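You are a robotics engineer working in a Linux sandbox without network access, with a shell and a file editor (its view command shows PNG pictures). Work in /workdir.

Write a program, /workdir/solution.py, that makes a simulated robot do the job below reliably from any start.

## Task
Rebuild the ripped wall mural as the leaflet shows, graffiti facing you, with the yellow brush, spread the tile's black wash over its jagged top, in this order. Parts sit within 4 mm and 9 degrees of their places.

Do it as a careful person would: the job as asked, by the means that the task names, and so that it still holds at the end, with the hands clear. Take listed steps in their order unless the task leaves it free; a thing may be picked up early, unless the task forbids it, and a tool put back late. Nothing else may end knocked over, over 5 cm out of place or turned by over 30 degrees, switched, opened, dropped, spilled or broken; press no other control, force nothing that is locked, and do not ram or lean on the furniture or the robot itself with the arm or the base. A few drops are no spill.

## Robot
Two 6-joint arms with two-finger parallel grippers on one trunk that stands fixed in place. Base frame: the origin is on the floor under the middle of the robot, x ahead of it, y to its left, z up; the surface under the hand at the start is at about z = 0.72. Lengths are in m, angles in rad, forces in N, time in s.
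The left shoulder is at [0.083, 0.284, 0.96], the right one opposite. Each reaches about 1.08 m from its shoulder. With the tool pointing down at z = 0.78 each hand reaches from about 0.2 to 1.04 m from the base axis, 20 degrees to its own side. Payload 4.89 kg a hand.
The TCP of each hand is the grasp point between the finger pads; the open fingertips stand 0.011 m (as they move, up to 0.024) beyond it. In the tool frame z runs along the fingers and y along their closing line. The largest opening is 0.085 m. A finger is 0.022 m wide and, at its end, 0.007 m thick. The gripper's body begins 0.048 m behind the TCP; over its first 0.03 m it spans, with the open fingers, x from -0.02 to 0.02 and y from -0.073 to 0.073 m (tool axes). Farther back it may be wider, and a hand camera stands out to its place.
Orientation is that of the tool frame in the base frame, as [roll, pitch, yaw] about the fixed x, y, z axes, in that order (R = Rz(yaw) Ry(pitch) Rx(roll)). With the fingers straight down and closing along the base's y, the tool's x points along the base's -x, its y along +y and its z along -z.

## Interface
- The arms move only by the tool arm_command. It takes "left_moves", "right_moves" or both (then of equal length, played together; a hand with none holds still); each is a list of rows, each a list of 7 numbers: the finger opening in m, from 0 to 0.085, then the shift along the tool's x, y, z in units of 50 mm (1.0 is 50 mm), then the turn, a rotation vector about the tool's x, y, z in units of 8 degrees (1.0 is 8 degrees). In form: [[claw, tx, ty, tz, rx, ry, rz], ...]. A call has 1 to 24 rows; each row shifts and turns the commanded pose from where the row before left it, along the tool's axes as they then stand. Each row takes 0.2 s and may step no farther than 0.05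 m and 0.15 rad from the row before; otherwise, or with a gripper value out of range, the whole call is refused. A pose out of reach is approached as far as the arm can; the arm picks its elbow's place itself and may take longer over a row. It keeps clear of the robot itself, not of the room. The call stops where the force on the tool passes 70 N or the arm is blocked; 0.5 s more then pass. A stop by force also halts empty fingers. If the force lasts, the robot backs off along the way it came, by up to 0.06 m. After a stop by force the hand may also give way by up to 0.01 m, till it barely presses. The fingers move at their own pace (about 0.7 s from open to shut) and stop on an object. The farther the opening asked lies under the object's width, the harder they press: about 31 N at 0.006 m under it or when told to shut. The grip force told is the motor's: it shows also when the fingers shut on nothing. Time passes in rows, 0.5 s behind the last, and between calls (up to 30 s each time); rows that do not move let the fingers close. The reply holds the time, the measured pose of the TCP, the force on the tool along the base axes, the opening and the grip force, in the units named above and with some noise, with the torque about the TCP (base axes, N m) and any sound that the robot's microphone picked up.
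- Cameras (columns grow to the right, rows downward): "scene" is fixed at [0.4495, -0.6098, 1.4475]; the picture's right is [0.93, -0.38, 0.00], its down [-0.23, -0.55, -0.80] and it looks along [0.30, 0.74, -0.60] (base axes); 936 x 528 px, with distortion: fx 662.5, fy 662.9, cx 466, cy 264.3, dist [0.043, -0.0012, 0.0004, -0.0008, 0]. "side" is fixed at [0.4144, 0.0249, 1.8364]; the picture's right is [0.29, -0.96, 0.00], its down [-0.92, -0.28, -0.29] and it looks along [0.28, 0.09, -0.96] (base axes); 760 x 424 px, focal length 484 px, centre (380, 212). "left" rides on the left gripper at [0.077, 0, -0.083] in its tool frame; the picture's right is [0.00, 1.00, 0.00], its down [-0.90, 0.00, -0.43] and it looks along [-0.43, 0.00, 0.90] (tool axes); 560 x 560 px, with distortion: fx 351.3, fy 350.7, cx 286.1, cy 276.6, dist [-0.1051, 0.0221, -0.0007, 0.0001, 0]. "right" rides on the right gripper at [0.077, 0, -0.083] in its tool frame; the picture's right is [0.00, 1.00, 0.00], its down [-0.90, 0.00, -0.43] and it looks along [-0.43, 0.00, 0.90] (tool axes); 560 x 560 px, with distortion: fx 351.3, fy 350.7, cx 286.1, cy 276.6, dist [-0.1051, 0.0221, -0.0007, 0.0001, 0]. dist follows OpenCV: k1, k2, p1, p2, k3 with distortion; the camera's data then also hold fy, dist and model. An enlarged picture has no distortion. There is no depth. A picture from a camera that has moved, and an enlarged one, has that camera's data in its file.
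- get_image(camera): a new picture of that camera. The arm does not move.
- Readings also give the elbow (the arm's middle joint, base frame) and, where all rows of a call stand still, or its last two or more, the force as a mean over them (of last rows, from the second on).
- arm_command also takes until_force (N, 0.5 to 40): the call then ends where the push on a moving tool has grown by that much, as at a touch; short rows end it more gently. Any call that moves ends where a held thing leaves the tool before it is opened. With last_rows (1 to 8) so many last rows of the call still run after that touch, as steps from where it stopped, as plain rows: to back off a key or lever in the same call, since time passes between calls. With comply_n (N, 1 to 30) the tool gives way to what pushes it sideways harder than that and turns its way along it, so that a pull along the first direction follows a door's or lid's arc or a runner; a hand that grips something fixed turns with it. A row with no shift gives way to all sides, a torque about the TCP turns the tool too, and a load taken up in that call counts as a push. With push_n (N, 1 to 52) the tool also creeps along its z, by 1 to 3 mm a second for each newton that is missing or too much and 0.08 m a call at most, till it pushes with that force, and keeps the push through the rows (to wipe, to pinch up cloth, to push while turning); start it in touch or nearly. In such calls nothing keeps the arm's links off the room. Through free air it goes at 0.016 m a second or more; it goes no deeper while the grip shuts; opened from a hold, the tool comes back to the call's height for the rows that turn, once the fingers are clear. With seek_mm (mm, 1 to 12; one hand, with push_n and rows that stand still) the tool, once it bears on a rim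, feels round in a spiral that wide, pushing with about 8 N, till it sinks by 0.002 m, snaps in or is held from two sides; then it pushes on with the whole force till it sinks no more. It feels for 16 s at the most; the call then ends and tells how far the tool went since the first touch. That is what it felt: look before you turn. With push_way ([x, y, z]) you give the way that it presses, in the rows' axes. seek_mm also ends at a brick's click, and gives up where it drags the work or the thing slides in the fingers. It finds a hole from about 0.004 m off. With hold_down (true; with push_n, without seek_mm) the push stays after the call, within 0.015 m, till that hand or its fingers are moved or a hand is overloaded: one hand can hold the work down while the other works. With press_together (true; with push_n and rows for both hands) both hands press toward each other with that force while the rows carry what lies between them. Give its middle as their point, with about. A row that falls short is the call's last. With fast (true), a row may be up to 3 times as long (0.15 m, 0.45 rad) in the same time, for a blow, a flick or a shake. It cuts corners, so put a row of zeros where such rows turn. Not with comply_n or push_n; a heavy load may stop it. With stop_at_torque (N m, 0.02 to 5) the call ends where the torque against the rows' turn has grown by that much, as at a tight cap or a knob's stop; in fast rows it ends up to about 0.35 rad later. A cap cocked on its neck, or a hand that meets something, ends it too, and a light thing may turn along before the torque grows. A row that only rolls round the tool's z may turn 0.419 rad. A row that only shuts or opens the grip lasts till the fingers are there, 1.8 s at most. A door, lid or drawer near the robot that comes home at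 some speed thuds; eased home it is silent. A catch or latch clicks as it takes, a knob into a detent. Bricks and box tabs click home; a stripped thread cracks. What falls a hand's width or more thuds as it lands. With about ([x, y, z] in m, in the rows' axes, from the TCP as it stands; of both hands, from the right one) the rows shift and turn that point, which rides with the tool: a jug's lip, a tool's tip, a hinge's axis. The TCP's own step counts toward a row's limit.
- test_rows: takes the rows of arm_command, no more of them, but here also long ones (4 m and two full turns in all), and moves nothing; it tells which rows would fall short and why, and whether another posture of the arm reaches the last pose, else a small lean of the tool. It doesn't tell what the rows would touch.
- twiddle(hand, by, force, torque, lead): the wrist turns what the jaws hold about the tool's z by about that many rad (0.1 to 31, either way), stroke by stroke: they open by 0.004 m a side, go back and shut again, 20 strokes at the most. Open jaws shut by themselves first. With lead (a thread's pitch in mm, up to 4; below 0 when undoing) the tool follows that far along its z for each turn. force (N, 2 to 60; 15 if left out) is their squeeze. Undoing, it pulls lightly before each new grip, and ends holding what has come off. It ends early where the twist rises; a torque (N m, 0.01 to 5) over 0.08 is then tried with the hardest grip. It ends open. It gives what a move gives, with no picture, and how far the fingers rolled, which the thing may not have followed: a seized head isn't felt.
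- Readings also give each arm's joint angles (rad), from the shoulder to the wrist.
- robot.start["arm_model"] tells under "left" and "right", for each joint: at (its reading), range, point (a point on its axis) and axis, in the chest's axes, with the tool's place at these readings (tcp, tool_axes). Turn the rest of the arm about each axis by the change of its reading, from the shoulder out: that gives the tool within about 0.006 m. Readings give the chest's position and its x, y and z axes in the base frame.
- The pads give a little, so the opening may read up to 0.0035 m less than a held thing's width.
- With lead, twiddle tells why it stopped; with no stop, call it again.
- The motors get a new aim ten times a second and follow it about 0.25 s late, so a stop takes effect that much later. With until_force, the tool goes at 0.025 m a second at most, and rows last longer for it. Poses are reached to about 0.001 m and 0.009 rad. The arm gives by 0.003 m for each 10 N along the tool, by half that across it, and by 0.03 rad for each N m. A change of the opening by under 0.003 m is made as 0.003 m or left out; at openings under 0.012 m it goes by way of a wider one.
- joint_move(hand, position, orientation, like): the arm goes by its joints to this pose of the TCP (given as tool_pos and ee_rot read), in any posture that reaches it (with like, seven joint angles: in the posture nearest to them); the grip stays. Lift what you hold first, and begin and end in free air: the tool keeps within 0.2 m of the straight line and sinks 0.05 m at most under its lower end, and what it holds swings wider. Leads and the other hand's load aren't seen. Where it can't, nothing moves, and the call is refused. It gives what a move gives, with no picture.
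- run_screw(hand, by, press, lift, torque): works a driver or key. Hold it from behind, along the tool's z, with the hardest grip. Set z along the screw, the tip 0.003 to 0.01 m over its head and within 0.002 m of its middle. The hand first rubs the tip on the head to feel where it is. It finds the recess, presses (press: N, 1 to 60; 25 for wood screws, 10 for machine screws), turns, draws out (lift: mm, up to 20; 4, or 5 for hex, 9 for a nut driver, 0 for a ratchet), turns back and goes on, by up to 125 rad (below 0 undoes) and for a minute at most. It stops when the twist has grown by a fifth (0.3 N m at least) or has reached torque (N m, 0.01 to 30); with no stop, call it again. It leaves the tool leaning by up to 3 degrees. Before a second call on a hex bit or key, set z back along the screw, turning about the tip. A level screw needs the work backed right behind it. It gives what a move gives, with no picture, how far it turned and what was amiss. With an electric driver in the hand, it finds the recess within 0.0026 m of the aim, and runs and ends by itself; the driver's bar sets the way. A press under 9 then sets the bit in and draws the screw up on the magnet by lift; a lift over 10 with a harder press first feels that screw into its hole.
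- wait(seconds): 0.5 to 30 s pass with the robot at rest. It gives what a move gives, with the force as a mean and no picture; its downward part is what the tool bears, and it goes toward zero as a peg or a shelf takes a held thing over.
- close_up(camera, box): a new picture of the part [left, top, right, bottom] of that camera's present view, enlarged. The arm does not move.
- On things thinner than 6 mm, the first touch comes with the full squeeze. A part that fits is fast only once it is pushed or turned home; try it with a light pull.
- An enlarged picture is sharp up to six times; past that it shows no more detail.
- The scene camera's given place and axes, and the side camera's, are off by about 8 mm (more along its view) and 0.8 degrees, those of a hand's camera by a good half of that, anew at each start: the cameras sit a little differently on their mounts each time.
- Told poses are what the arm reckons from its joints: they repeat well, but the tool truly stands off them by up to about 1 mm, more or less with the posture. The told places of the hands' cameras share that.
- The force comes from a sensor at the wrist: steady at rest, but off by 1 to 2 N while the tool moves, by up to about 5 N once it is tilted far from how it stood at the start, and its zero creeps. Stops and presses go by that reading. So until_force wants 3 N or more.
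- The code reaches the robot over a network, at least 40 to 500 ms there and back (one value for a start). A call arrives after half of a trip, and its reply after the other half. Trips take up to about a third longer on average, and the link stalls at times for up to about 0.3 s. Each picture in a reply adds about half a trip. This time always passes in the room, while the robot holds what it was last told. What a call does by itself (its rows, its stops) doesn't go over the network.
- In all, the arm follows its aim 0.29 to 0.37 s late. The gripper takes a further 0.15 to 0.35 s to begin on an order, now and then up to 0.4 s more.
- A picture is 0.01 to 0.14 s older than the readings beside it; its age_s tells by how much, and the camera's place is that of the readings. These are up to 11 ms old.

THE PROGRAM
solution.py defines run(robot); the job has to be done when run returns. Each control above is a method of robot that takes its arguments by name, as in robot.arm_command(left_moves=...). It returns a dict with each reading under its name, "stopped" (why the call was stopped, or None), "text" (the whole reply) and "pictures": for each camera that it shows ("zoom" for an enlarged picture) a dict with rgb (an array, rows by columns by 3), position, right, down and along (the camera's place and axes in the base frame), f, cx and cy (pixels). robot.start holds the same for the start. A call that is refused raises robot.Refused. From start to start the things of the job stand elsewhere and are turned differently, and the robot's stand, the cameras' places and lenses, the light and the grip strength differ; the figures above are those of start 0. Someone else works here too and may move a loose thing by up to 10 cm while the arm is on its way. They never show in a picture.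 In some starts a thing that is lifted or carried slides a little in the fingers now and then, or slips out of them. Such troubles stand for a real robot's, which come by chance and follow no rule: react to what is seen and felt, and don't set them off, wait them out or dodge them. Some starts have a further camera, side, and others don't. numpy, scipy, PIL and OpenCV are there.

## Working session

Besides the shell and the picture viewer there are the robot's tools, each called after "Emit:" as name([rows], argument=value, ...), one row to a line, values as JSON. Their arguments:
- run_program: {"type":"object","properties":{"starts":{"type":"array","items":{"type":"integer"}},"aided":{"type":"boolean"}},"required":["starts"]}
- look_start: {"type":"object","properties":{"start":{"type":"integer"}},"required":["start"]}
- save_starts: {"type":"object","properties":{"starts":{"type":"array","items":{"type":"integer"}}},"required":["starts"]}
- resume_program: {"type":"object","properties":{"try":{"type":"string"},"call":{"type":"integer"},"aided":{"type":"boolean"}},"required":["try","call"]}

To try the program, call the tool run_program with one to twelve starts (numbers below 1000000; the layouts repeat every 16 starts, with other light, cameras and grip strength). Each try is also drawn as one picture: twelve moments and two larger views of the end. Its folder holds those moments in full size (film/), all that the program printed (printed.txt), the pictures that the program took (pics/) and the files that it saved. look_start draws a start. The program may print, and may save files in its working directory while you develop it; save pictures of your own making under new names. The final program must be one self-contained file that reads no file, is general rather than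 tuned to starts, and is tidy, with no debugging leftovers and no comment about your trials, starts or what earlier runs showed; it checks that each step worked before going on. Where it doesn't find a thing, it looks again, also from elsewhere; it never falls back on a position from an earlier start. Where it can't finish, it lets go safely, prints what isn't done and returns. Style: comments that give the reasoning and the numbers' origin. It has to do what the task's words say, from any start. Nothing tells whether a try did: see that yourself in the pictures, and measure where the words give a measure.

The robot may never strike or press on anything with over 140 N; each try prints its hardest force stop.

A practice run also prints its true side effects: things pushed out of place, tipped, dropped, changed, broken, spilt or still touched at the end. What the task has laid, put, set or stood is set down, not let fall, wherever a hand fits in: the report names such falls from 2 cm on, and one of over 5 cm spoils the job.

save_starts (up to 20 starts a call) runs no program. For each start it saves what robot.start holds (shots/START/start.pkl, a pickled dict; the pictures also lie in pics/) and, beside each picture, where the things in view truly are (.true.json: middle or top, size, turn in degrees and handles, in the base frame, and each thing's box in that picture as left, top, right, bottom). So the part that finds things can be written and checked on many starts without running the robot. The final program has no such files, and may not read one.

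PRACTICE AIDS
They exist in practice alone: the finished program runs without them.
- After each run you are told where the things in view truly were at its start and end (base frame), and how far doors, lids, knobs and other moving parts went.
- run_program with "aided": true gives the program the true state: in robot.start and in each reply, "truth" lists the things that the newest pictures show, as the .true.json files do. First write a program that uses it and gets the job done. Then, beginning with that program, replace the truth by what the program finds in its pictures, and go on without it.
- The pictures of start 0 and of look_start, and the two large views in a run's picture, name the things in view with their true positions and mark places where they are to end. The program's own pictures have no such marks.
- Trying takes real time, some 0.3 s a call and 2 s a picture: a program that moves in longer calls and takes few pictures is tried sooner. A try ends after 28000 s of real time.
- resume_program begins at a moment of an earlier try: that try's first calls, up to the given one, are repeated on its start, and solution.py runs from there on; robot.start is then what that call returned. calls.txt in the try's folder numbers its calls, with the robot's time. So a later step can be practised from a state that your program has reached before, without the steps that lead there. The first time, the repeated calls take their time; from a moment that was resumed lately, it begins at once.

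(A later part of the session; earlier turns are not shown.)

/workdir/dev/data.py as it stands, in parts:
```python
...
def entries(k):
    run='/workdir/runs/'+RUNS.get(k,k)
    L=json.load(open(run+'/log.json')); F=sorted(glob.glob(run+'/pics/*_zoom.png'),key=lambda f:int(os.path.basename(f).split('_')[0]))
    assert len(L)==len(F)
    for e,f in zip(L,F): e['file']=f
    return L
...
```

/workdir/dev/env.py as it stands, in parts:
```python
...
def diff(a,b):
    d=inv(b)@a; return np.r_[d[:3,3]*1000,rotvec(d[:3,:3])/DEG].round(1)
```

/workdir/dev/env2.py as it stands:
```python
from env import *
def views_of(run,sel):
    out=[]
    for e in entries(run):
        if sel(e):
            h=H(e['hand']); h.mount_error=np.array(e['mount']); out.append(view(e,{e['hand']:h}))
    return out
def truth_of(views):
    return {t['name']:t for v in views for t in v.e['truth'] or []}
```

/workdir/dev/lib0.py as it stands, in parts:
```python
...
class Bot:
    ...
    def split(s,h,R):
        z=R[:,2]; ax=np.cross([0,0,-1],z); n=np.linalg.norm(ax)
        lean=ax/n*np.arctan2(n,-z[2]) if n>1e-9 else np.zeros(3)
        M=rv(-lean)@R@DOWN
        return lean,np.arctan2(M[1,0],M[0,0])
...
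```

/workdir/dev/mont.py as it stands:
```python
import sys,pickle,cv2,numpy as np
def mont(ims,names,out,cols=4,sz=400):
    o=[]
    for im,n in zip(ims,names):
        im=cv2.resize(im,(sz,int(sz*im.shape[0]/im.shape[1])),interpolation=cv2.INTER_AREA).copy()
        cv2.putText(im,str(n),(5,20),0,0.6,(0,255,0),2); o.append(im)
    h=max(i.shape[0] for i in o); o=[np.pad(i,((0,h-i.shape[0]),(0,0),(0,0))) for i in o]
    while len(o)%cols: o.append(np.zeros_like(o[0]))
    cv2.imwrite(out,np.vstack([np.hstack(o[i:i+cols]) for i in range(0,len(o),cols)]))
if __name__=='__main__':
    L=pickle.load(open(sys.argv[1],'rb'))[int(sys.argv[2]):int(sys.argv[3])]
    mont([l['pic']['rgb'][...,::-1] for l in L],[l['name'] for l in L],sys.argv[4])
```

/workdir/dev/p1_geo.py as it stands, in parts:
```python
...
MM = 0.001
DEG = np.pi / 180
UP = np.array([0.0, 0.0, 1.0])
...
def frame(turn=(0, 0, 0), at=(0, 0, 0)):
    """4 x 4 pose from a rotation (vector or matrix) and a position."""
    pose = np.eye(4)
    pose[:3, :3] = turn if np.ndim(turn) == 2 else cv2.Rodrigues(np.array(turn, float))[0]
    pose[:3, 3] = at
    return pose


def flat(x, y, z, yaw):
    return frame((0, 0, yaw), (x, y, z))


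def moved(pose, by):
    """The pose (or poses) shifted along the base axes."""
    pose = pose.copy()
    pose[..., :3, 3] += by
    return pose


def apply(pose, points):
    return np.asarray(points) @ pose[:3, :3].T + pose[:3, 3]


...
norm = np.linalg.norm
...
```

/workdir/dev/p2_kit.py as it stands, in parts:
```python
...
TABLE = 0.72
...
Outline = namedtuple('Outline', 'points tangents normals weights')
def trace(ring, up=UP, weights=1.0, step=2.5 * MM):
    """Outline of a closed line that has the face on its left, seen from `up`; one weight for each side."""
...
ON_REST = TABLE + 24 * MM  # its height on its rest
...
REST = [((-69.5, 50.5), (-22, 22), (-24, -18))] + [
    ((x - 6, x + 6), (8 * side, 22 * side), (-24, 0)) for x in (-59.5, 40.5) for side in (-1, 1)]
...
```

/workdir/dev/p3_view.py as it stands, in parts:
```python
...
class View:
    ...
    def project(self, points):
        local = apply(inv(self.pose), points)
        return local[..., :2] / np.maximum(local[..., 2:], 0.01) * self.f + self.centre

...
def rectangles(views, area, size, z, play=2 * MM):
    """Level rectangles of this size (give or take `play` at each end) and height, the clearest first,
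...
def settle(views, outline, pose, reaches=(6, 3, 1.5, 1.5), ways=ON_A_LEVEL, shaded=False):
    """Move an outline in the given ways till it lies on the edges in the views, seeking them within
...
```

Emit:
run_program(starts=[1,10], aided=true)

```text
start 1: the program ran to its end; ended at 1480 s after 803 calls; force stops 0; side effects: none; picture: runs/027_start1/film.png
truly, at the start (base frame, m): blue wall piece middle [0.805, -0.185, 0.743], turned -2.0 degrees; green wall piece middle [0.742, 0.169, 0.744], turned -125.0 degrees; red wall piece middle [0.731, -0.051, 0.741], turned -111.0 degrees; purple wall piece middle [0.659, 0.211, 0.741], turned -175.0 degrees; yellow wall piece middle [0.871, 0.213, 0.741], turned 47.0 degrees; small wall piece middle [0.828, -0.246, 0.736], turned -52.0 degrees; jagged wall top middle [0.825, 0.362, 0.748], turned 85.0 degrees; yellow brush middle [0.628, 0.052, 0.744], turned -72.0 degrees; wash tile middle [0.65, -0.25, 0.724], turned -87.0 degrees; mould plate middle [0.71, -0.392, 0.75], turned -90.0 degrees; brush rest middle [0.625, 0.061, 0.732], turned -72.0 degrees; mould plate middle [0.71, -0.436, 0.75], turned -90.0 degrees
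truly, at the end (base frame, m): blue wall piece middle [0.82, 0.061, 0.763], turned -90.0 degrees; green wall piece middle [0.82, -0.02, 0.764], turned -90.0 degrees; red wall piece middle [0.82, 0.084, 0.799], turned -90.0 degrees; purple wall piece middle [0.82, -0.042, 0.799], turned -90.0 degrees; yellow wall piece middle [0.82, 0.021, 0.799], turned -90.0 degrees; small wall piece middle [0.821, -0.041, 0.836], turned -90.0 degrees; jagged wall top middle [0.82, 0.041, 0.848], turned 89.0 degrees; yellow brush middle [0.765, 0.072, 0.727], turned -89.0 degrees; mould plate middle [0.71, -0.436, 0.75], turned -90.0 degrees
697s DROP brush 0.1 [0.638 0.051 0.824] -> [0.615, 0.058, 0.747] -82.0 63 [0.729, 0.765]
the brush is not in the fingers any more; looking again
366|758s survey 35 cpu 4 209 tile[-0.1 -0.1 4.0|-179.7] brushtilt 63/0 d [-1.  3.  3.]
    379 ['paint'] ['heard: thud']
381|784s DROP brush 0.25 [0.651 0.054 0.857] -> [0.717, 0.061, 0.727] -86.0 30 [0.714, 0.74]
the brush is not in the fingers any more; looking again
412|832s survey 29 cpu 3 182 tile[0.2 0.0 4.0|-179.7] brushtilt 30/0 d [-0.  1. -1.]
425|858s CARRIED HOME 13
429|862s brush tilt 27/0 d [-1.  3.  3.]
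    439 ['paint'] ['heard: thud']
441|882s DROP brush 0.25 [0.653 0.052 0.858] -> [0.765, 0.072, 0.727] -89.0 177 [0.716, 0.737]
the brush is not in the fingers any more; looking again
474|938s survey 31 cpu 4 169 tile[-0.1 0.6 4.0|-179.8] brushtilt 177/0 d [-1.  2. -1.]
no hand gets at the brush; looking again
502|982s survey 27 cpu 1 185 tile[-0.2 -0.0 4.0|-179.7] brushtilt 177/0 d [-0.  3. -1.]
no hand gets at the brush; looking again
529|1025s survey 27 cpu 1 184 tile[0.2 0.0 4.0|-179.9] brushtilt 177/0 d [-1.  2. -1.]
no hand gets at the brush; looking again
555|1070s survey 26 cpu 1 172 tile[0.1 0.4 4.0|-179.7] brushtilt 177/0 d [-1.  1. -1.]
no hand gets at the brush; looking again
581|1111s survey 26 cpu 1 180 tile[0.0 0.1 4.0|-179.7] brushtilt 177/0 d [-1.  2. -1.]
no hand gets at the brush; looking again
608|1155s survey 27 cpu 1 178 tile[0.4 -0.3 4.0|-179.8] brushtilt 177/0 d [-0.  2. -1.]
no hand gets at the brush; looking again
634|1200s survey 26 cpu 1 171 tile[0.2 0.5 4.0|-179.7] brushtilt 177/0 d [-1.  1. -1.]
no hand gets at the brush; looking again
662|1243s survey 28 cpu 1 182 tile[0.2 0.1 4.0|-179.7] brushtilt 177/0 d [-1.  2. -1.]
no hand gets at the brush; looking again
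690|1289s survey 28 cpu 1 168 tile[0.3 -0.1 4.0|-179.8] brushtilt 177/0 d [-0.  2. -1.]
no hand gets at the brush; looking again
717|1335s survey 27 cpu 1 174 tile[-0.1 0.3 4.0|-179.7] brushtilt 177/0 d [-1.  1. -1.]
no hand gets at the brush; looking again
747|1384s survey 30 cpu 1 176 tile[0.3 0.1 4.0|-179.8] brushtilt 177/0 d [-1.  2. -1.]
no hand gets at the brush; looking again
774|1428s survey 27 cpu 1 190 tile[0.2 0.1 4.0|-179.8] brushtilt 177/0 d [-1.  2. -1.]
no hand gets at the brush; looking again
801|1472s survey 27 cpu 1 176 tile[0.2 0.4 4.0|-179.7] brushtilt 177/0 d [-0.  2. -1.]
no hand gets at the brush; looking again
Gave up, as fourteen attempts were not enough. Not done: the wash.
803|1480s end

start 10: the program ran to its end; ended at 1252 s after 710 calls; force stops 0; side effects: none; picture: runs/027_start10/film.png
truly, at the start (base frame, m): blue wall piece middle [0.872, 0.128, 0.743], turned 83.0 degrees; green wall piece middle [0.716, 0.248, 0.744], turned -82.0 degrees; red wall piece middle [0.644, 0.17, 0.741], turned -36.0 degrees; purple wall piece middle [0.795, 0.254, 0.741], turned 2.0 degrees; yellow wall piece middle [0.642, 0.394, 0.741], turned -81.0 degrees; small wall piece middle [0.717, -0.16, 0.736], turned 25.0 degrees; jagged wall top middle [0.612, 0.277, 0.748], turned 28.0 degrees; yellow brush middle [0.635, -0.001, 0.744], turned -90.0 degrees; brush rest middle [0.635, 0.009, 0.732], turned -90.0 degrees; wash tile middle [0.6, -0.2, 0.724], turned -87.0 degrees; mould plate middle [0.66, -0.342, 0.75], turned -90.0 degrees; mould plate middle [0.66, -0.386, 0.75], turned -90.0 degrees
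truly, at the end (base frame, m): blue wall piece middle [0.77, 0.111, 0.763], turned -90.0 degrees; green wall piece middle [0.769, 0.03, 0.764], turned -90.0 degrees; red wall piece middle [0.77, 0.134, 0.799], turned -90.0 degrees; purple wall piece middle [0.769, 0.008, 0.799], turned -90.0 degrees; yellow wall piece middle [0.77, 0.071, 0.799], turned -90.0 degrees; small wall piece middle [0.77, 0.009, 0.836], turned -89.0 degrees; jagged wall top middle [0.769, 0.091, 0.848], turned 90.0 degrees; yellow brush middle [0.718, 0.01, 0.727], turned -92.0 degrees; mould plate middle [0.66, -0.518, 0.75], turned -90.0 degrees; mould plate middle [0.66, -0.474, 0.75], turned -90.0 degrees; mould plate middle [0.66, -0.43, 0.75], turned -90.0 degrees; mould plate middle [0.66, -0.386, 0.75], turned -90.0 degrees; plate holder middle [0.66, -0.43, 0.727], turned -90.0 degrees; mould plate middle [0.66, -0.342, 0.75], turned -90.0 degrees
nt n7 | h 0 [0.4 -0.9 0.0|-1.0]
222|477s PRESS small piece 0.005
224|479s | h 0 [0.4 -0.9 0.0|-1.0]
245|519s jagged l c0.0 lean-0 hover [0.3 -0.2 0.0|0.3] n7 mount n7 | h 1 [0.8 0.1 0.0|-0.0]
250|533s PRESS jagged top 0.005
252|535s | h 1 [0.8 0.1 0.0|-0.0]
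264|554s DROP brush 0.1 [0.64  0.003 0.825] -> [0.635, -0.011, 0.744] -88.0 81 [0.732, 0.756]
the brush is not in the fingers any more; looking again
295|603s survey 29 cpu 4 184 tile[-1.0 -0.3 4.0|-179.8] brushtilt 81/0 d [-0.  1.  0.]
the brush is not where it was seen; looking again
the brush is not where it was seen; looking again
344|686s survey 23 cpu 1 175 tile[-1.3 -0.7 4.0|-179.8] brushtilt 81/0 d [ 1. -0.  0.]
the brush is not where it was seen; looking again
378|739s survey 21 cpu 1 171 tile[-1.1 -0.7 4.0|-179.8] brushtilt 81/0 d [ 1. -0.  0.]
the brush is not where it was seen; looking again
415|799s survey 24 cpu 1 182 tile[-0.8 -0.5 4.0|-179.8] brushtilt 81/0 d [ 1. -1.  0.]
the brush is not where it was seen; looking again
451|855s survey 22 cpu 1 180 tile[-1.3 -0.5 4.0|-179.7] brushtilt 81/0 d [ 1. -0.  0.]
the brush is not where it was seen; looking again
489|916s survey 25 cpu 1 170 tile[-0.9 -0.6 4.0|-180.0] brushtilt 81/0 d [ 1. -0.  0.]
the brush is not where it was seen; looking again
523|971s survey 21 cpu 1 187 tile[-1.3 -0.5 4.0|-179.7] brushtilt 81/0 d [ 0. -0.  0.]
534|987s DROP brush 0.25 [0.657 0.009 0.858] -> [0.718, 0.01, 0.727] -92.0 94 [0.716, 0.737]
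the brush is not in the fingers any more; looking again
563|1033s survey 27 cpu 4 180 tile[-1.2 -0.6 4.0|-179.7] brushtilt 94/0 d [ 1. -0. -1.]
no hand gets at the brush; looking again
588|1070s survey 24 cpu 1 179 tile[-0.9 -0.8 4.0|-179.9] brushtilt 94/0 d [ 1. -1. -1.]
no hand gets at the brush; looking again
612|1106s survey 24 cpu 1 182 tile[-1.5 -0.6 4.0|-179.7] brushtilt 94/0 d [ 2. -0. -1.]
no hand gets at the brush; looking again
637|1143s survey 25 cpu 1 177 tile[-1.1 -0.5 4.0|-179.8] brushtilt 94/0 d [ 2. -0. -1.]
no hand gets at the brush; looking again
662|1179s survey 25 cpu 1 167 tile[-1.1 -0.8 4.0|-179.8] brushtilt 94/0 d [ 2. -0. -1.]
no hand gets at the brush; looking again
686|1214s survey 24 cpu 1 177 tile[-1.5 -0.4 4.0|-179.7] brushtilt 94/0 d [ 1. -0. -1.]
no hand gets at the brush; looking again
709|1248s survey 23 cpu 1 176 tile[-1.0 -0.6 4.0|-179.8] brushtilt 94/0 d [ 2. -1. -1.]
no hand gets at the brush; looking again
Gave up, as fourteen attempts were not enough. Not done: the wash.
710|1252s end
```

```bash
cd /workdir && grep -n "PRESS\|STOP\|heard" runs/027_start1/printed.txt | head -20; python3 - <<'E'
import sys,json,glob,os,cv2
sys.path.insert(0,'dev')
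from mont import mont
ims=[];names=[]
def add(run,sel,n):
    F=sorted(glob.glob(run+'/pics/*_zoom.png'),key=lambda f:int(os.path.basename(f).split('_')[0]))
    L=json.load(open(run+'/log.json'))
    for e,f in [(e,f) for e,f in zip(L,F) if sel(e)][:n]: ims.append(cv2.imread(f)); names.append(f"{e['n']} {e['hand'][0]} {e['tag'][-22:]}")
add('runs/027_start10',lambda e:e['n']>252 and ('close_in' in e['tag'] or 'measure' in e['tag']),14)
add('runs/027_start10',lambda e:e['n']>540 and ('measure' in e['tag']),2)
add('runs/027_start1',lambda e:e['n']>340 and ('measure' in e['tag']),8)
mont(ims,names,'pics/m.png',6,320)
E
```

```text
4:84|197s PRESS blue piece 0.005
7:113|268s PRESS green piece 0.005
10:140|325s PRESS red piece 0.005
13:166|382s PRESS purple piece 0.005
16:198|452s PRESS yellow piece 0.005
19:227|516s PRESS small piece 0.005
22:253|569s PRESS jagged top 0.005
24:    265 ['paint'] ['heard: thud']
33:    379 ['paint'] ['heard: thud']
39:    439 ['paint'] ['heard: thud']
```

View /workdir/pics/m.png

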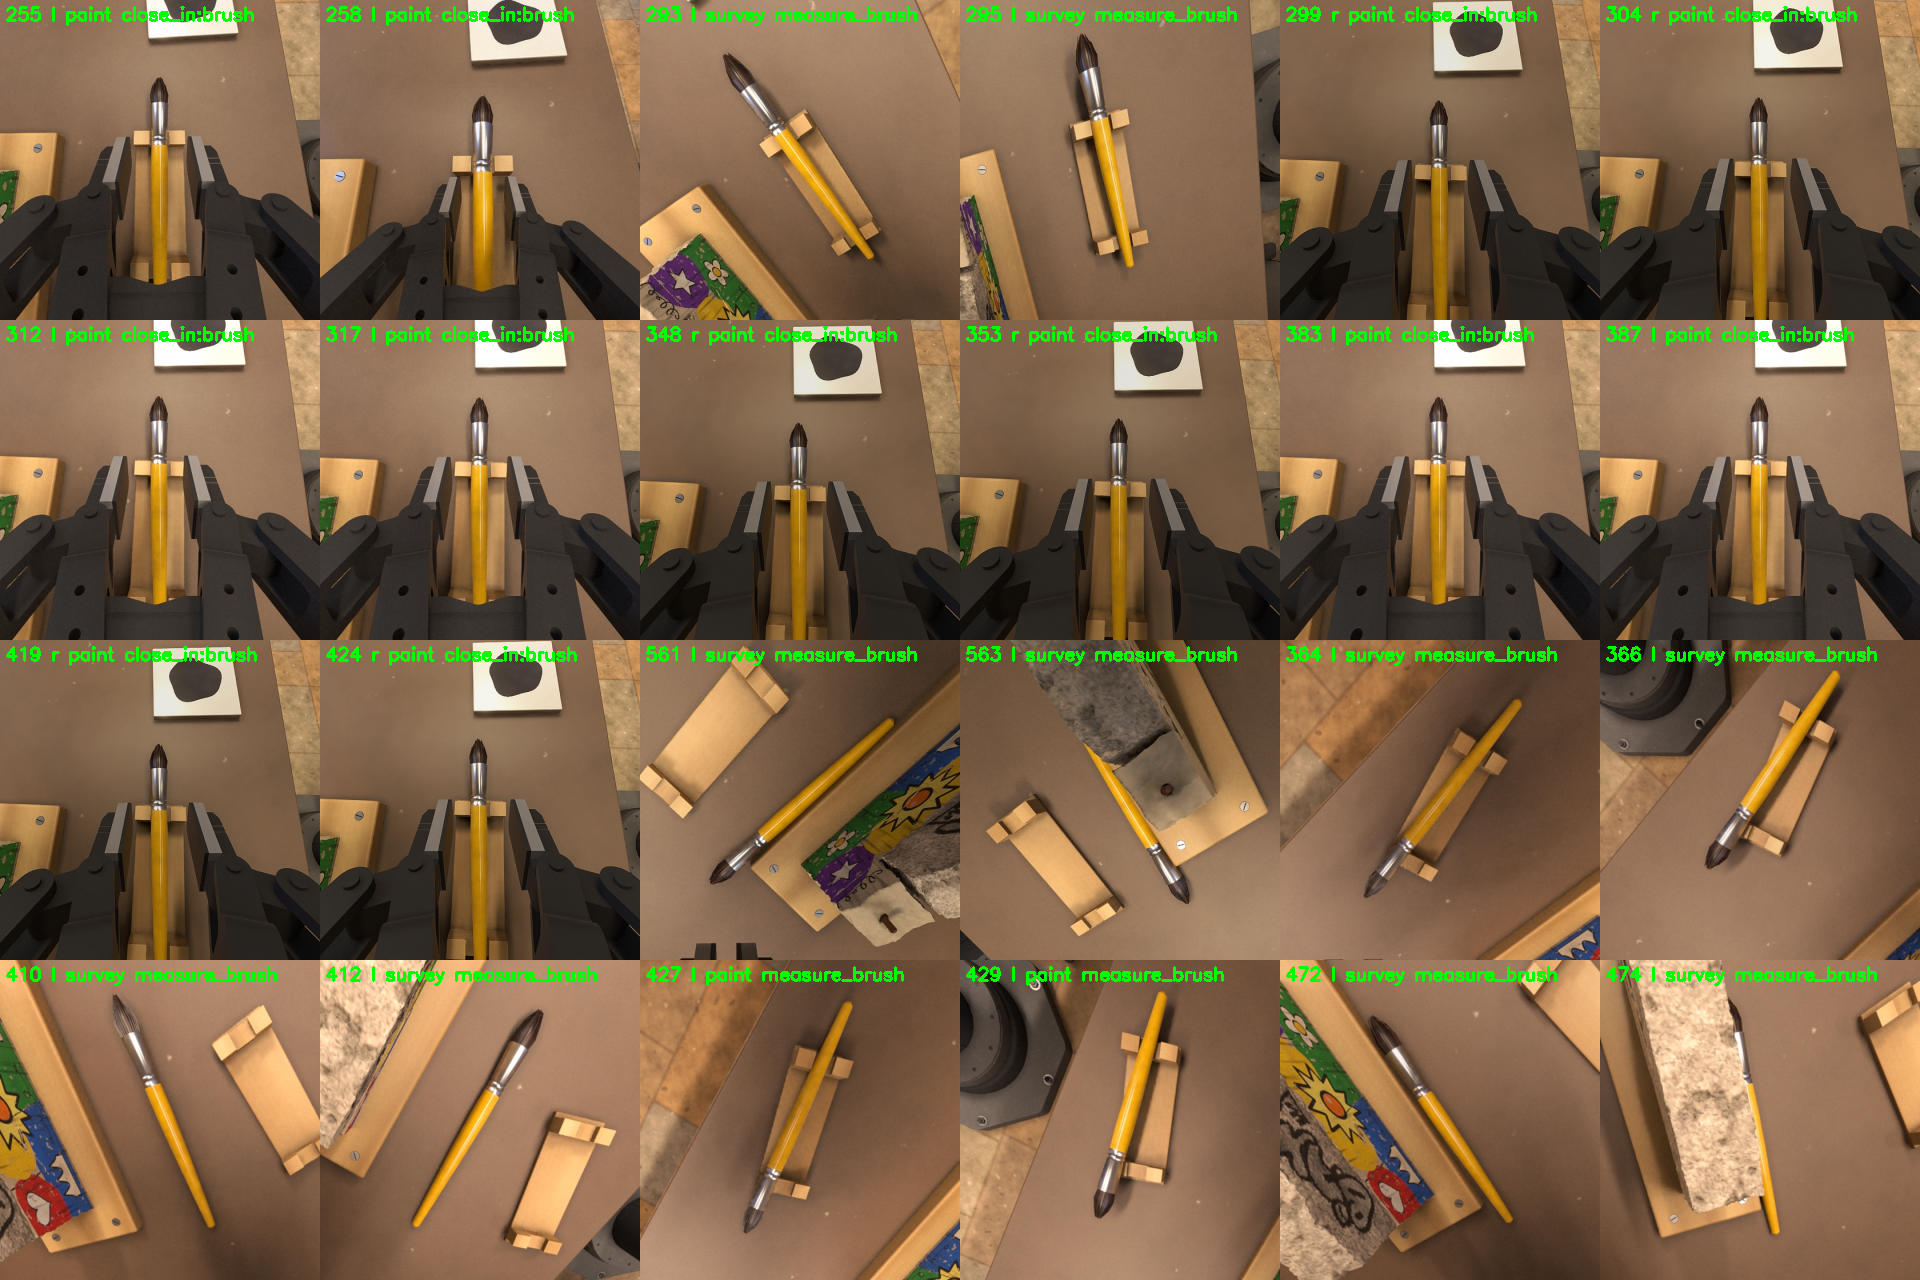

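```bash
cd /workdir && cat > dev/t_rest.py <<'E'
from env2 import *
def rim():
    parts=[]
    for (xs,ys,zs),w in zip(REST,(0.5,1,1,1,1)):
        ring=np.array([(xs[0],min(ys),zs[1]),(xs[1],min(ys),zs[1]),(xs[1],max(ys),zs[1]),(xs[0],max(ys),zs[1])])*MM
        parts.append(trace(ring,weights=w))
    return Outline(*map(np.concatenate,zip(*parts)))
RIM=rim()
if __name__=='__main__':
  ims=[]
  for run in sys.argv[1:]:
    E=entries(run); ns=[e['n'] for e in E if 'measure_brush' in e['tag']]
    for pair in (ns[:2],ns[-2:]):
        V=views_of(run,lambda e:e['n'] in pair); t=truth_of(views_of(run,lambda e:e['n'] in ns[:2])).get('yellow brush')
        if t is None: continue
        T=flat(*t['centre'][:2],ON_REST,t['yaw']*DEG); o=[]
        for off in ((0,0,0),(5,0,0),(10,0,0),(0,6,0),(0,8,10),(25,0,0)):
            p,f=settle(V,RIM,T@flat(off[0]*MM,off[1]*MM,0,off[2]*DEG),shaded=True); d=diff(p,T); o.append('%.2f[%.0f %.0f %.0f]'%(f,d[0],d[1],d[5]))
        print(run,*o)
        if len(ims)<8:
            im=cv2.imread(V[0].e['file'])
            for q in V[0].project(apply(T,RIM.points)): cv2.circle(im,tuple(int(x) for x in q.round()),1,(0,255,0),-1)
            ims.append(im)
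  mont(ims,['']*len(ims),'pics/m.png',4,480)
E
ls runs | tr '\n' ' '; python3 dev/t_rest.py 027_start1 027_start10 025_start7 $(ls runs | grep -E '^02[0-3]')
```

```text
002_start0 003_start0 004_start0 005_start0 006_start0 007_start0 008_start0 009_start0 010_start0 010_start1 011_start0 011_start1 012_start0 012_start1 013_start2 013_start3 013_start4 013_start5 013_start7 013_start8 014_start2 014_start5 014_start8 015_start10 015_start11 015_start12 015_start13 015_start14 015_start15 015_start6 015_start9 016_start0 017_start0 018_start0 019_start1 019_start2 020_start11 020_start4 020_start5 020_start8 021_start12 021_start13 021_start14 021_start15 021_start8 022_start13 022_start14 022_start15 023_start3 023_start6 024_start7 024_start9 025_start10 025_start7 026_start16 026_start17 026_start22 026_start23 026_start25 026_start26 027_start1 027_start10 027_start1 0.78[1 0 0] 0.78[1 0 0] 0.43[13 0 0] 0.78[1 0 0] 0.37[-1 8 8] 0.29[21 0 0]
027_start1 0.89[-0 2 0] 0.89[-0 2 0] 0.47[12 2 0] 0.84[-0 2 -0] 0.29[-0 7 11] 0.34[18 2 0]
027_start10 0.77[0 -0 -0] 0.77[0 -0 -0] 0.43[12 -0 -0] 0.78[-0 -0 -0] 0.36[-0 8 8] 0.27[24 -1 -0]
027_start10 0.43[-4 -0 1] 0.76[8 -0 1] 0.76[8 -0 1] 0.42[-4 -0 1] 0.36[6 7 9] 0.37[20 0 1]
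025_start7 0.78[-1 -1 -0] 0.78[-1 -1 -0] 0.43[12 -1 -0] 0.75[-1 -0 -0] 0.39[0 8 8] 0.28[24 -1 -0]
025_start7 0.78[-1 -1 -0] 0.78[-1 -1 -0] 0.43[12 -1 -0] 0.75[-1 -0 -0] 0.39[0 8 8] 0.28[24 -1 -0]
020_start11 0.75[0 -0 0] 0.75[0 -0 0] 0.42[13 -0 0] 0.75[0 -0 0] 0.38[-2 8 8] 0.27[25 -1 -1]
020_start11 0.76[0 -1 -0] 0.75[0 -1 -0] 0.44[13 -1 -0] 0.37[1 8 -1] 0.40[1 7 8] 0.29[22 -2 -1]
020_start4 0.75[-0 -0 -0] 0.75[-0 -0 -0] 0.41[12 -0 -0] 0.75[-0 -0 -0] 0.36[-0 8 8] 0.27[24 -1 -1]
020_start4 0.81[0 -0 -0] 0.81[0 -0 -0] 0.46[12 -0 0] 0.81[0 -0 -0] 0.40[-1 8 8] 0.30[20 -0 1]
020_start5 0.75[1 -1 0] 0.75[1 -1 0] 0.41[13 -1 0] 0.38[1 3 -0] 0.39[-1 7 8] 0.25[25 -1 -0]
020_start5 0.82[0 -3 -1] 0.82[0 -3 -1] 0.49[12 -3 -1] 0.37[0 6 -1] 0.39[-1 6 8] 0.32[26 -4 -1]
021_start12 0.77[-1 -0 0] 0.77[-1 -0 0] 0.43[11 -0 0] 0.77[-1 0 0] 0.38[-0 8 8] 0.27[23 -0 -0]
021_start12 0.77[-1 0 0] 0.77[-1 0 0] 0.44[11 -0 -1] 0.77[-1 0 0] 0.37[-1 8 8] 0.28[24 -0 -1]
021_start13 0.75[-1 0 -1] 0.75[-1 0 -1] 0.40[12 0 -0] 0.75[-1 0 -1] 0.38[0 9 8] 0.26[24 -0 -1]
021_start13 0.76[-1 -0 -0] 0.76[-1 -0 -0] 0.44[12 -0 -0] 0.75[-1 0 -0] 0.38[-2 8 8] 0.27[24 -1 -0]
021_start14 0.75[-0 1 -0] 0.75[-0 1 -0] 0.45[12 1 -0] 0.75[-0 1 -0] 0.37[-1 9 8] 0.31[24 1 -0]
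021_start14 0.75[-0 1 -0] 0.75[-0 1 -0] 0.45[12 1 -0] 0.75[-0 1 -0] 0.37[-1 9 8] 0.31[24 1 -0]
021_start15 0.75[-1 0 0] 0.75[-1 0 0] 0.41[11 0 0] 0.75[-1 0 0] 0.38[-1 9 9] 0.26[23 0 -0]
021_start15 0.76[-1 1 0] 0.75[-1 1 0] 0.43[11 1 1] 0.75[-1 1 0] 0.36[-0 9 8] 0.27[24 2 1]
021_start8 0.78[-0 -0 -0] 0.78[-0 -0 -0] 0.43[12 -0 -0] 0.78[-0 -0 -0] 0.37[0 8 8] 0.28[24 -1 -0]
021_start8 0.79[-0 -1 -0] 0.79[-0 -1 -0] 0.45[12 -1 -0] 0.77[-0 -0 -0] 0.39[-1 8 8] 0.28[26 -1 -1]
022_start13 0.72[-0 0 -1] 0.72[-0 0 -1] 0.39[12 0 -0] 0.73[-0 0 -1] 0.37[0 8 8] 0.25[24 -0 -1]
022_start13 0.73[0 1 -1] 0.74[0 1 -1] 0.42[13 1 -0] 0.74[0 1 -1] 0.38[1 9 8] 0.27[24 1 0]
022_start14 0.77[-0 1 -0] 0.77[-0 1 -0] 0.45[12 1 -0] 0.78[-0 1 -0] 0.38[-1 9 8] 0.31[24 1 -0]
022_start14 0.79[1 2 -0] 0.79[1 2 -0] 0.44[13 1 -0] 0.79[1 2 -0] 0.38[0 9 8] 0.28[28 1 -2]
022_start15 0.79[-2 0 0] 0.78[-2 0 0] 0.42[11 0 0] 0.79[-2 0 0] 0.38[-1 9 9] 0.28[23 0 -0]
022_start15 0.78[-0 2 1] 0.78[-0 2 1] 0.43[12 2 1] 0.78[-0 2 1] 0.36[-1 9 8] 0.28[27 2 0]
023_start3 0.79[-1 -0 -0] 0.79[-1 -0 -0] 0.40[12 -0 -0] 0.79[-1 -0 -0] 0.38[0 8 8] 0.27[24 -0 -0]
023_start3 0.79[-0 -0 -0] 0.79[-0 -0 -0] 0.42[12 -0 -1] 0.79[-0 -0 -0] 0.39[0 8 8] 0.28[25 -1 -1]
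023_start6 0.81[1 -2 0] 0.81[1 -2 0] 0.45[13 -2 -0] 0.32[0 6 -0] 0.37[-1 6 8] 0.30[25 -2 -0]
023_start6 0.81[1 -2 0] 0.81[1 -2 0] 0.45[13 -2 -0] 0.32[0 6 -0] 0.37[-1 6 8] 0.30[25 -2 -0]
```

View /workdir/pics/m.png

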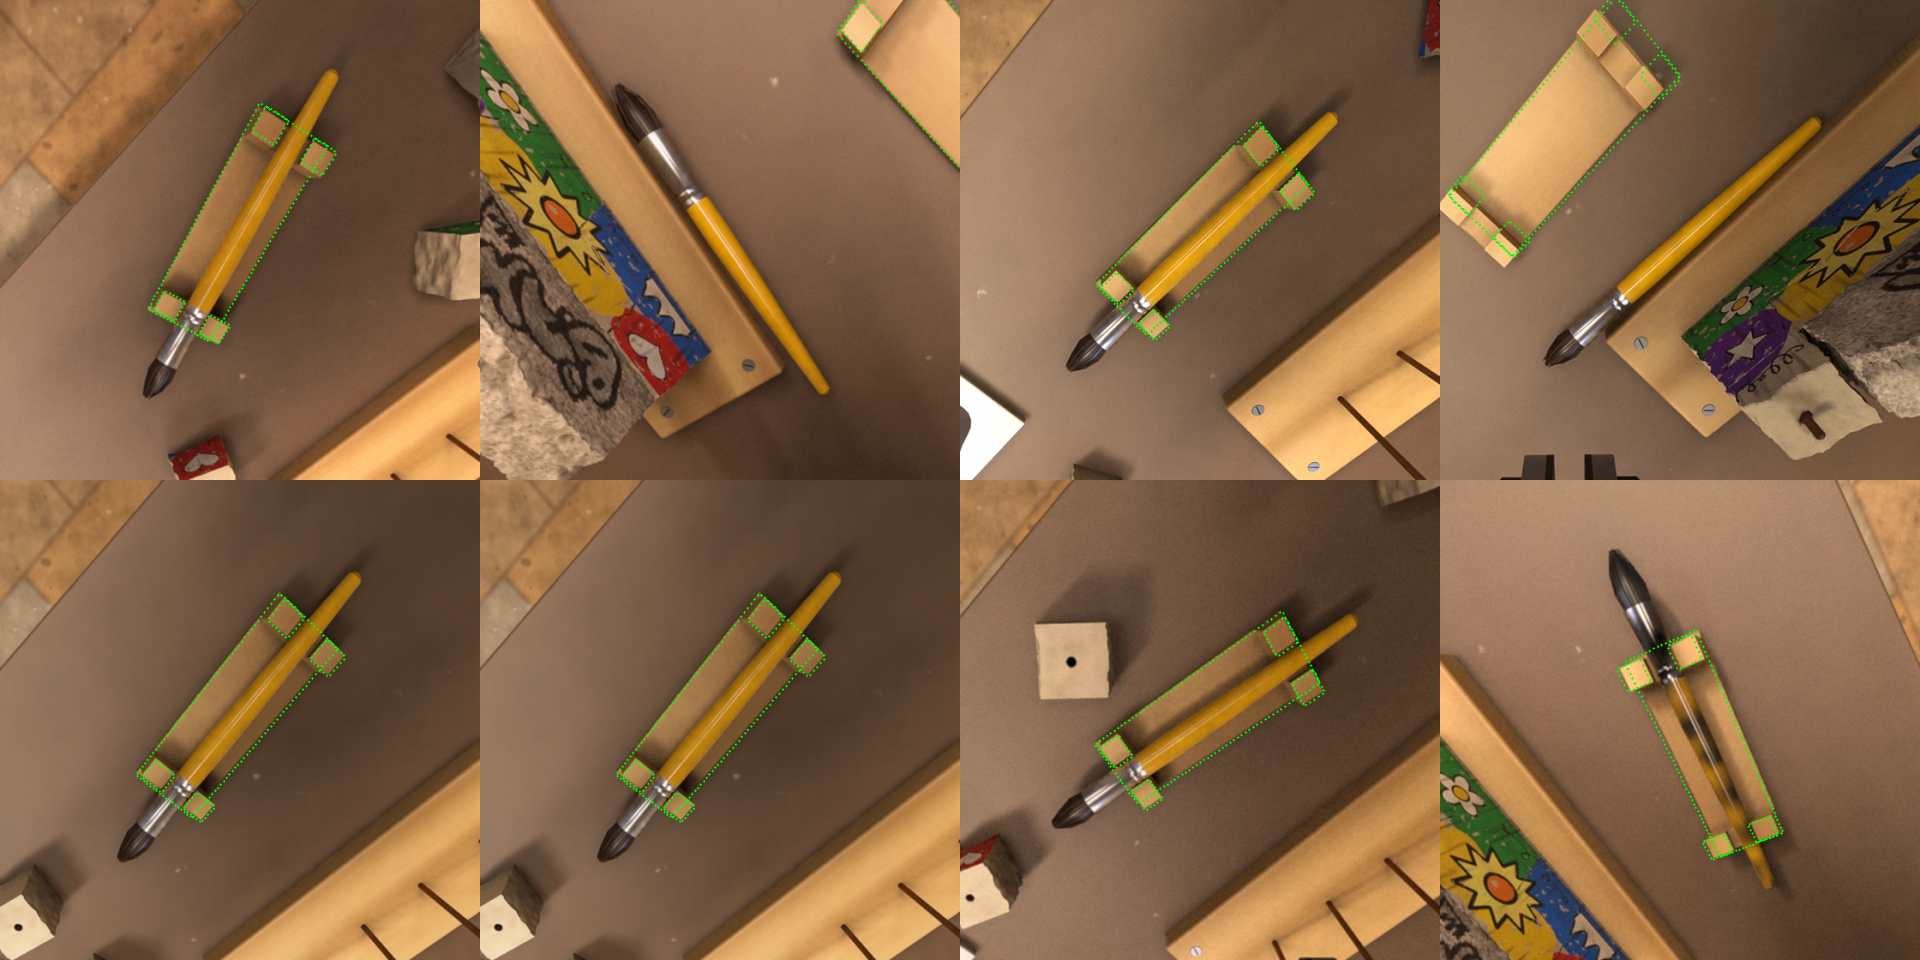

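```bash
cd /workdir && cat > dev/t_rest2.py <<'E'
from t_rest import *
for run in sys.argv[1:]:
    E=entries(run); S=[e['n'] for e in E if e['tag'].split()[-1]=='survey']; ns=[e['n'] for e in E if 'measure_brush' in e['tag']]
    MV=views_of(run,lambda e:e['n'] in ns[:2]); t=truth_of(MV).get('yellow brush')
    T=flat(*t['centre'][:2],ON_REST,t['yaw']*DEG) if t else None
    for sel in {tuple(S[:10]),tuple(S[-10:])}:
        V=views_of(run,lambda e:e['n'] in sel); base=np.array(V[0].e['base']); t0=time.process_time()
        area = base[0, 3] + np.array([-0.3, 0.34]), base[1, 3] + np.array([-0.55, 0.58]); o=[]
        for s,spot in rectangles(V,area,np.array([0.12,0.044]),TABLE+0.006)[:6]:
            p,f=settle(V,RIM,moved(spot,UP*0.018)@frame(at=(0.0095,0,0)),shaded=True)
            near=T is not None and norm((p-T)[:2,3])<0.03
            o.append('%.2f/%.2f%s'%(s,f,'*' if near else ''))
        print(run,sel[0],*o,'%.1fs'%(time.process_time()-t0),flush=True)
E
python3 dev/t_rest2.py 027_start1 027_start10 025_start7 024_start9 020_start{4,5,11} 021_start{8,12} 022_start{13,14,15} 023_start{3,6} 026_start16
```

```text
027_start1 31 0.50/0.28 0.47/0.69* 0.47/0.32 0.46/0.17 0.45/0.24 0.43/0.23 2.1s
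027_start1 779 0.59/0.65* 0.55/0.22 0.53/0.24 0.49/0.23 0.47/0.26 0.45/0.24 1.8s
027_start10 30 0.55/0.63* 0.53/0.26 0.50/0.25 0.48/0.25 0.46/0.21 0.46/0.19 2.0s
027_start10 689 0.66/0.62* 0.49/0.24 0.46/0.28 0.46/0.17 0.45/0.32 0.45/0.17 1.9s
025_start7 31 0.54/0.65* 0.51/0.25 0.45/0.30 0.44/0.19 0.43/0.23 0.43/0.16 2.0s
025_start7 769 0.52/0.29 0.50/0.61* 0.50/0.29 0.50/0.39 0.48/0.29 0.44/0.34 2.1s
024_start9 30 0.52/0.28 0.51/0.35 0.48/0.62* 0.46/0.33 0.46/0.25 0.43/0.21 2.0s
024_start9 194 0.53/0.30 0.51/0.30 0.50/0.36 0.46/0.64* 0.46/0.27 0.44/0.24 2.0s
020_start4 40 0.54/0.69* 0.53/0.27 0.47/0.17 0.46/0.18 0.46/0.31 0.46/0.21 1.9s
020_start5 40 0.53/0.76* 0.53/0.26 0.48/0.33 0.47/0.18 0.45/0.16 0.45/0.17 2.1s
020_start5 401 0.52/0.26 0.51/0.31 0.51/0.30 0.51/0.40 0.49/0.74* 0.45/0.27 2.0s
020_start11 40 0.52/0.25 0.51/0.63* 0.46/0.17 0.46/0.31 0.45/0.24 0.45/0.22 2.0s
020_start11 213 0.54/0.34 0.52/0.35 0.50/0.29 0.50/0.61* 0.47/0.29 0.46/0.18 2.0s
021_start8 30 0.55/0.68* 0.49/0.17 0.49/0.17 0.47/0.27 0.45/0.19 0.44/0.22 2.1s
021_start12 30 0.49/0.26 0.48/0.69* 0.46/0.24 0.46/0.16 0.45/0.30 0.43/0.21 2.0s
021_start12 192 0.58/0.70* 0.49/0.22 0.47/0.26 0.43/0.21 0.43/0.31 0.42/0.24 2.0s
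022_start13 30 0.53/0.28 0.50/0.67* 0.48/0.33 0.47/0.20 0.46/0.22 0.45/0.32 2.0s
022_start14 31 0.54/0.65* 0.53/0.29 0.45/0.20 0.44/0.30 0.43/0.17 0.43/0.24 2.1s
022_start14 239 0.53/0.63* 0.52/0.29 0.47/0.31 0.45/0.29 0.44/0.19 0.44/0.29 2.0s
022_start15 30 0.50/0.60* 0.47/0.25 0.46/0.19 0.45/0.22 0.41/0.22 0.40/0.23 1.9s
022_start15 101 0.63/0.75* 0.47/0.24 0.46/0.16 0.45/0.28 0.44/0.28 0.44/0.26 2.1s
023_start3 30 0.66/0.75* 0.49/0.26 0.47/0.19 0.47/0.19 0.46/0.24 0.44/0.27 2.1s
023_start3 356 0.61/0.28 0.52/0.66* 0.49/0.29 0.48/0.34 0.48/0.27 0.48/0.20 2.0s
023_start6 30 0.51/0.27 0.49/0.31 0.47/0.65* 0.47/0.32 0.46/0.18 0.45/0.22 1.7s
023_start6 667 0.47/0.26 0.47/0.66* 0.43/0.18 0.43/0.17 0.42/0.26 0.42/0.21 1.6s
026_start16 30 0.52/0.29 0.49/0.73 0.47/0.26 0.46/0.19 0.46/0.18 0.44/0.30 1.5s
026_start16 247 0.59/0.28 0.53/0.41 0.49/0.28 0.47/0.31 0.47/0.21 0.47/0.70 1.6s
```

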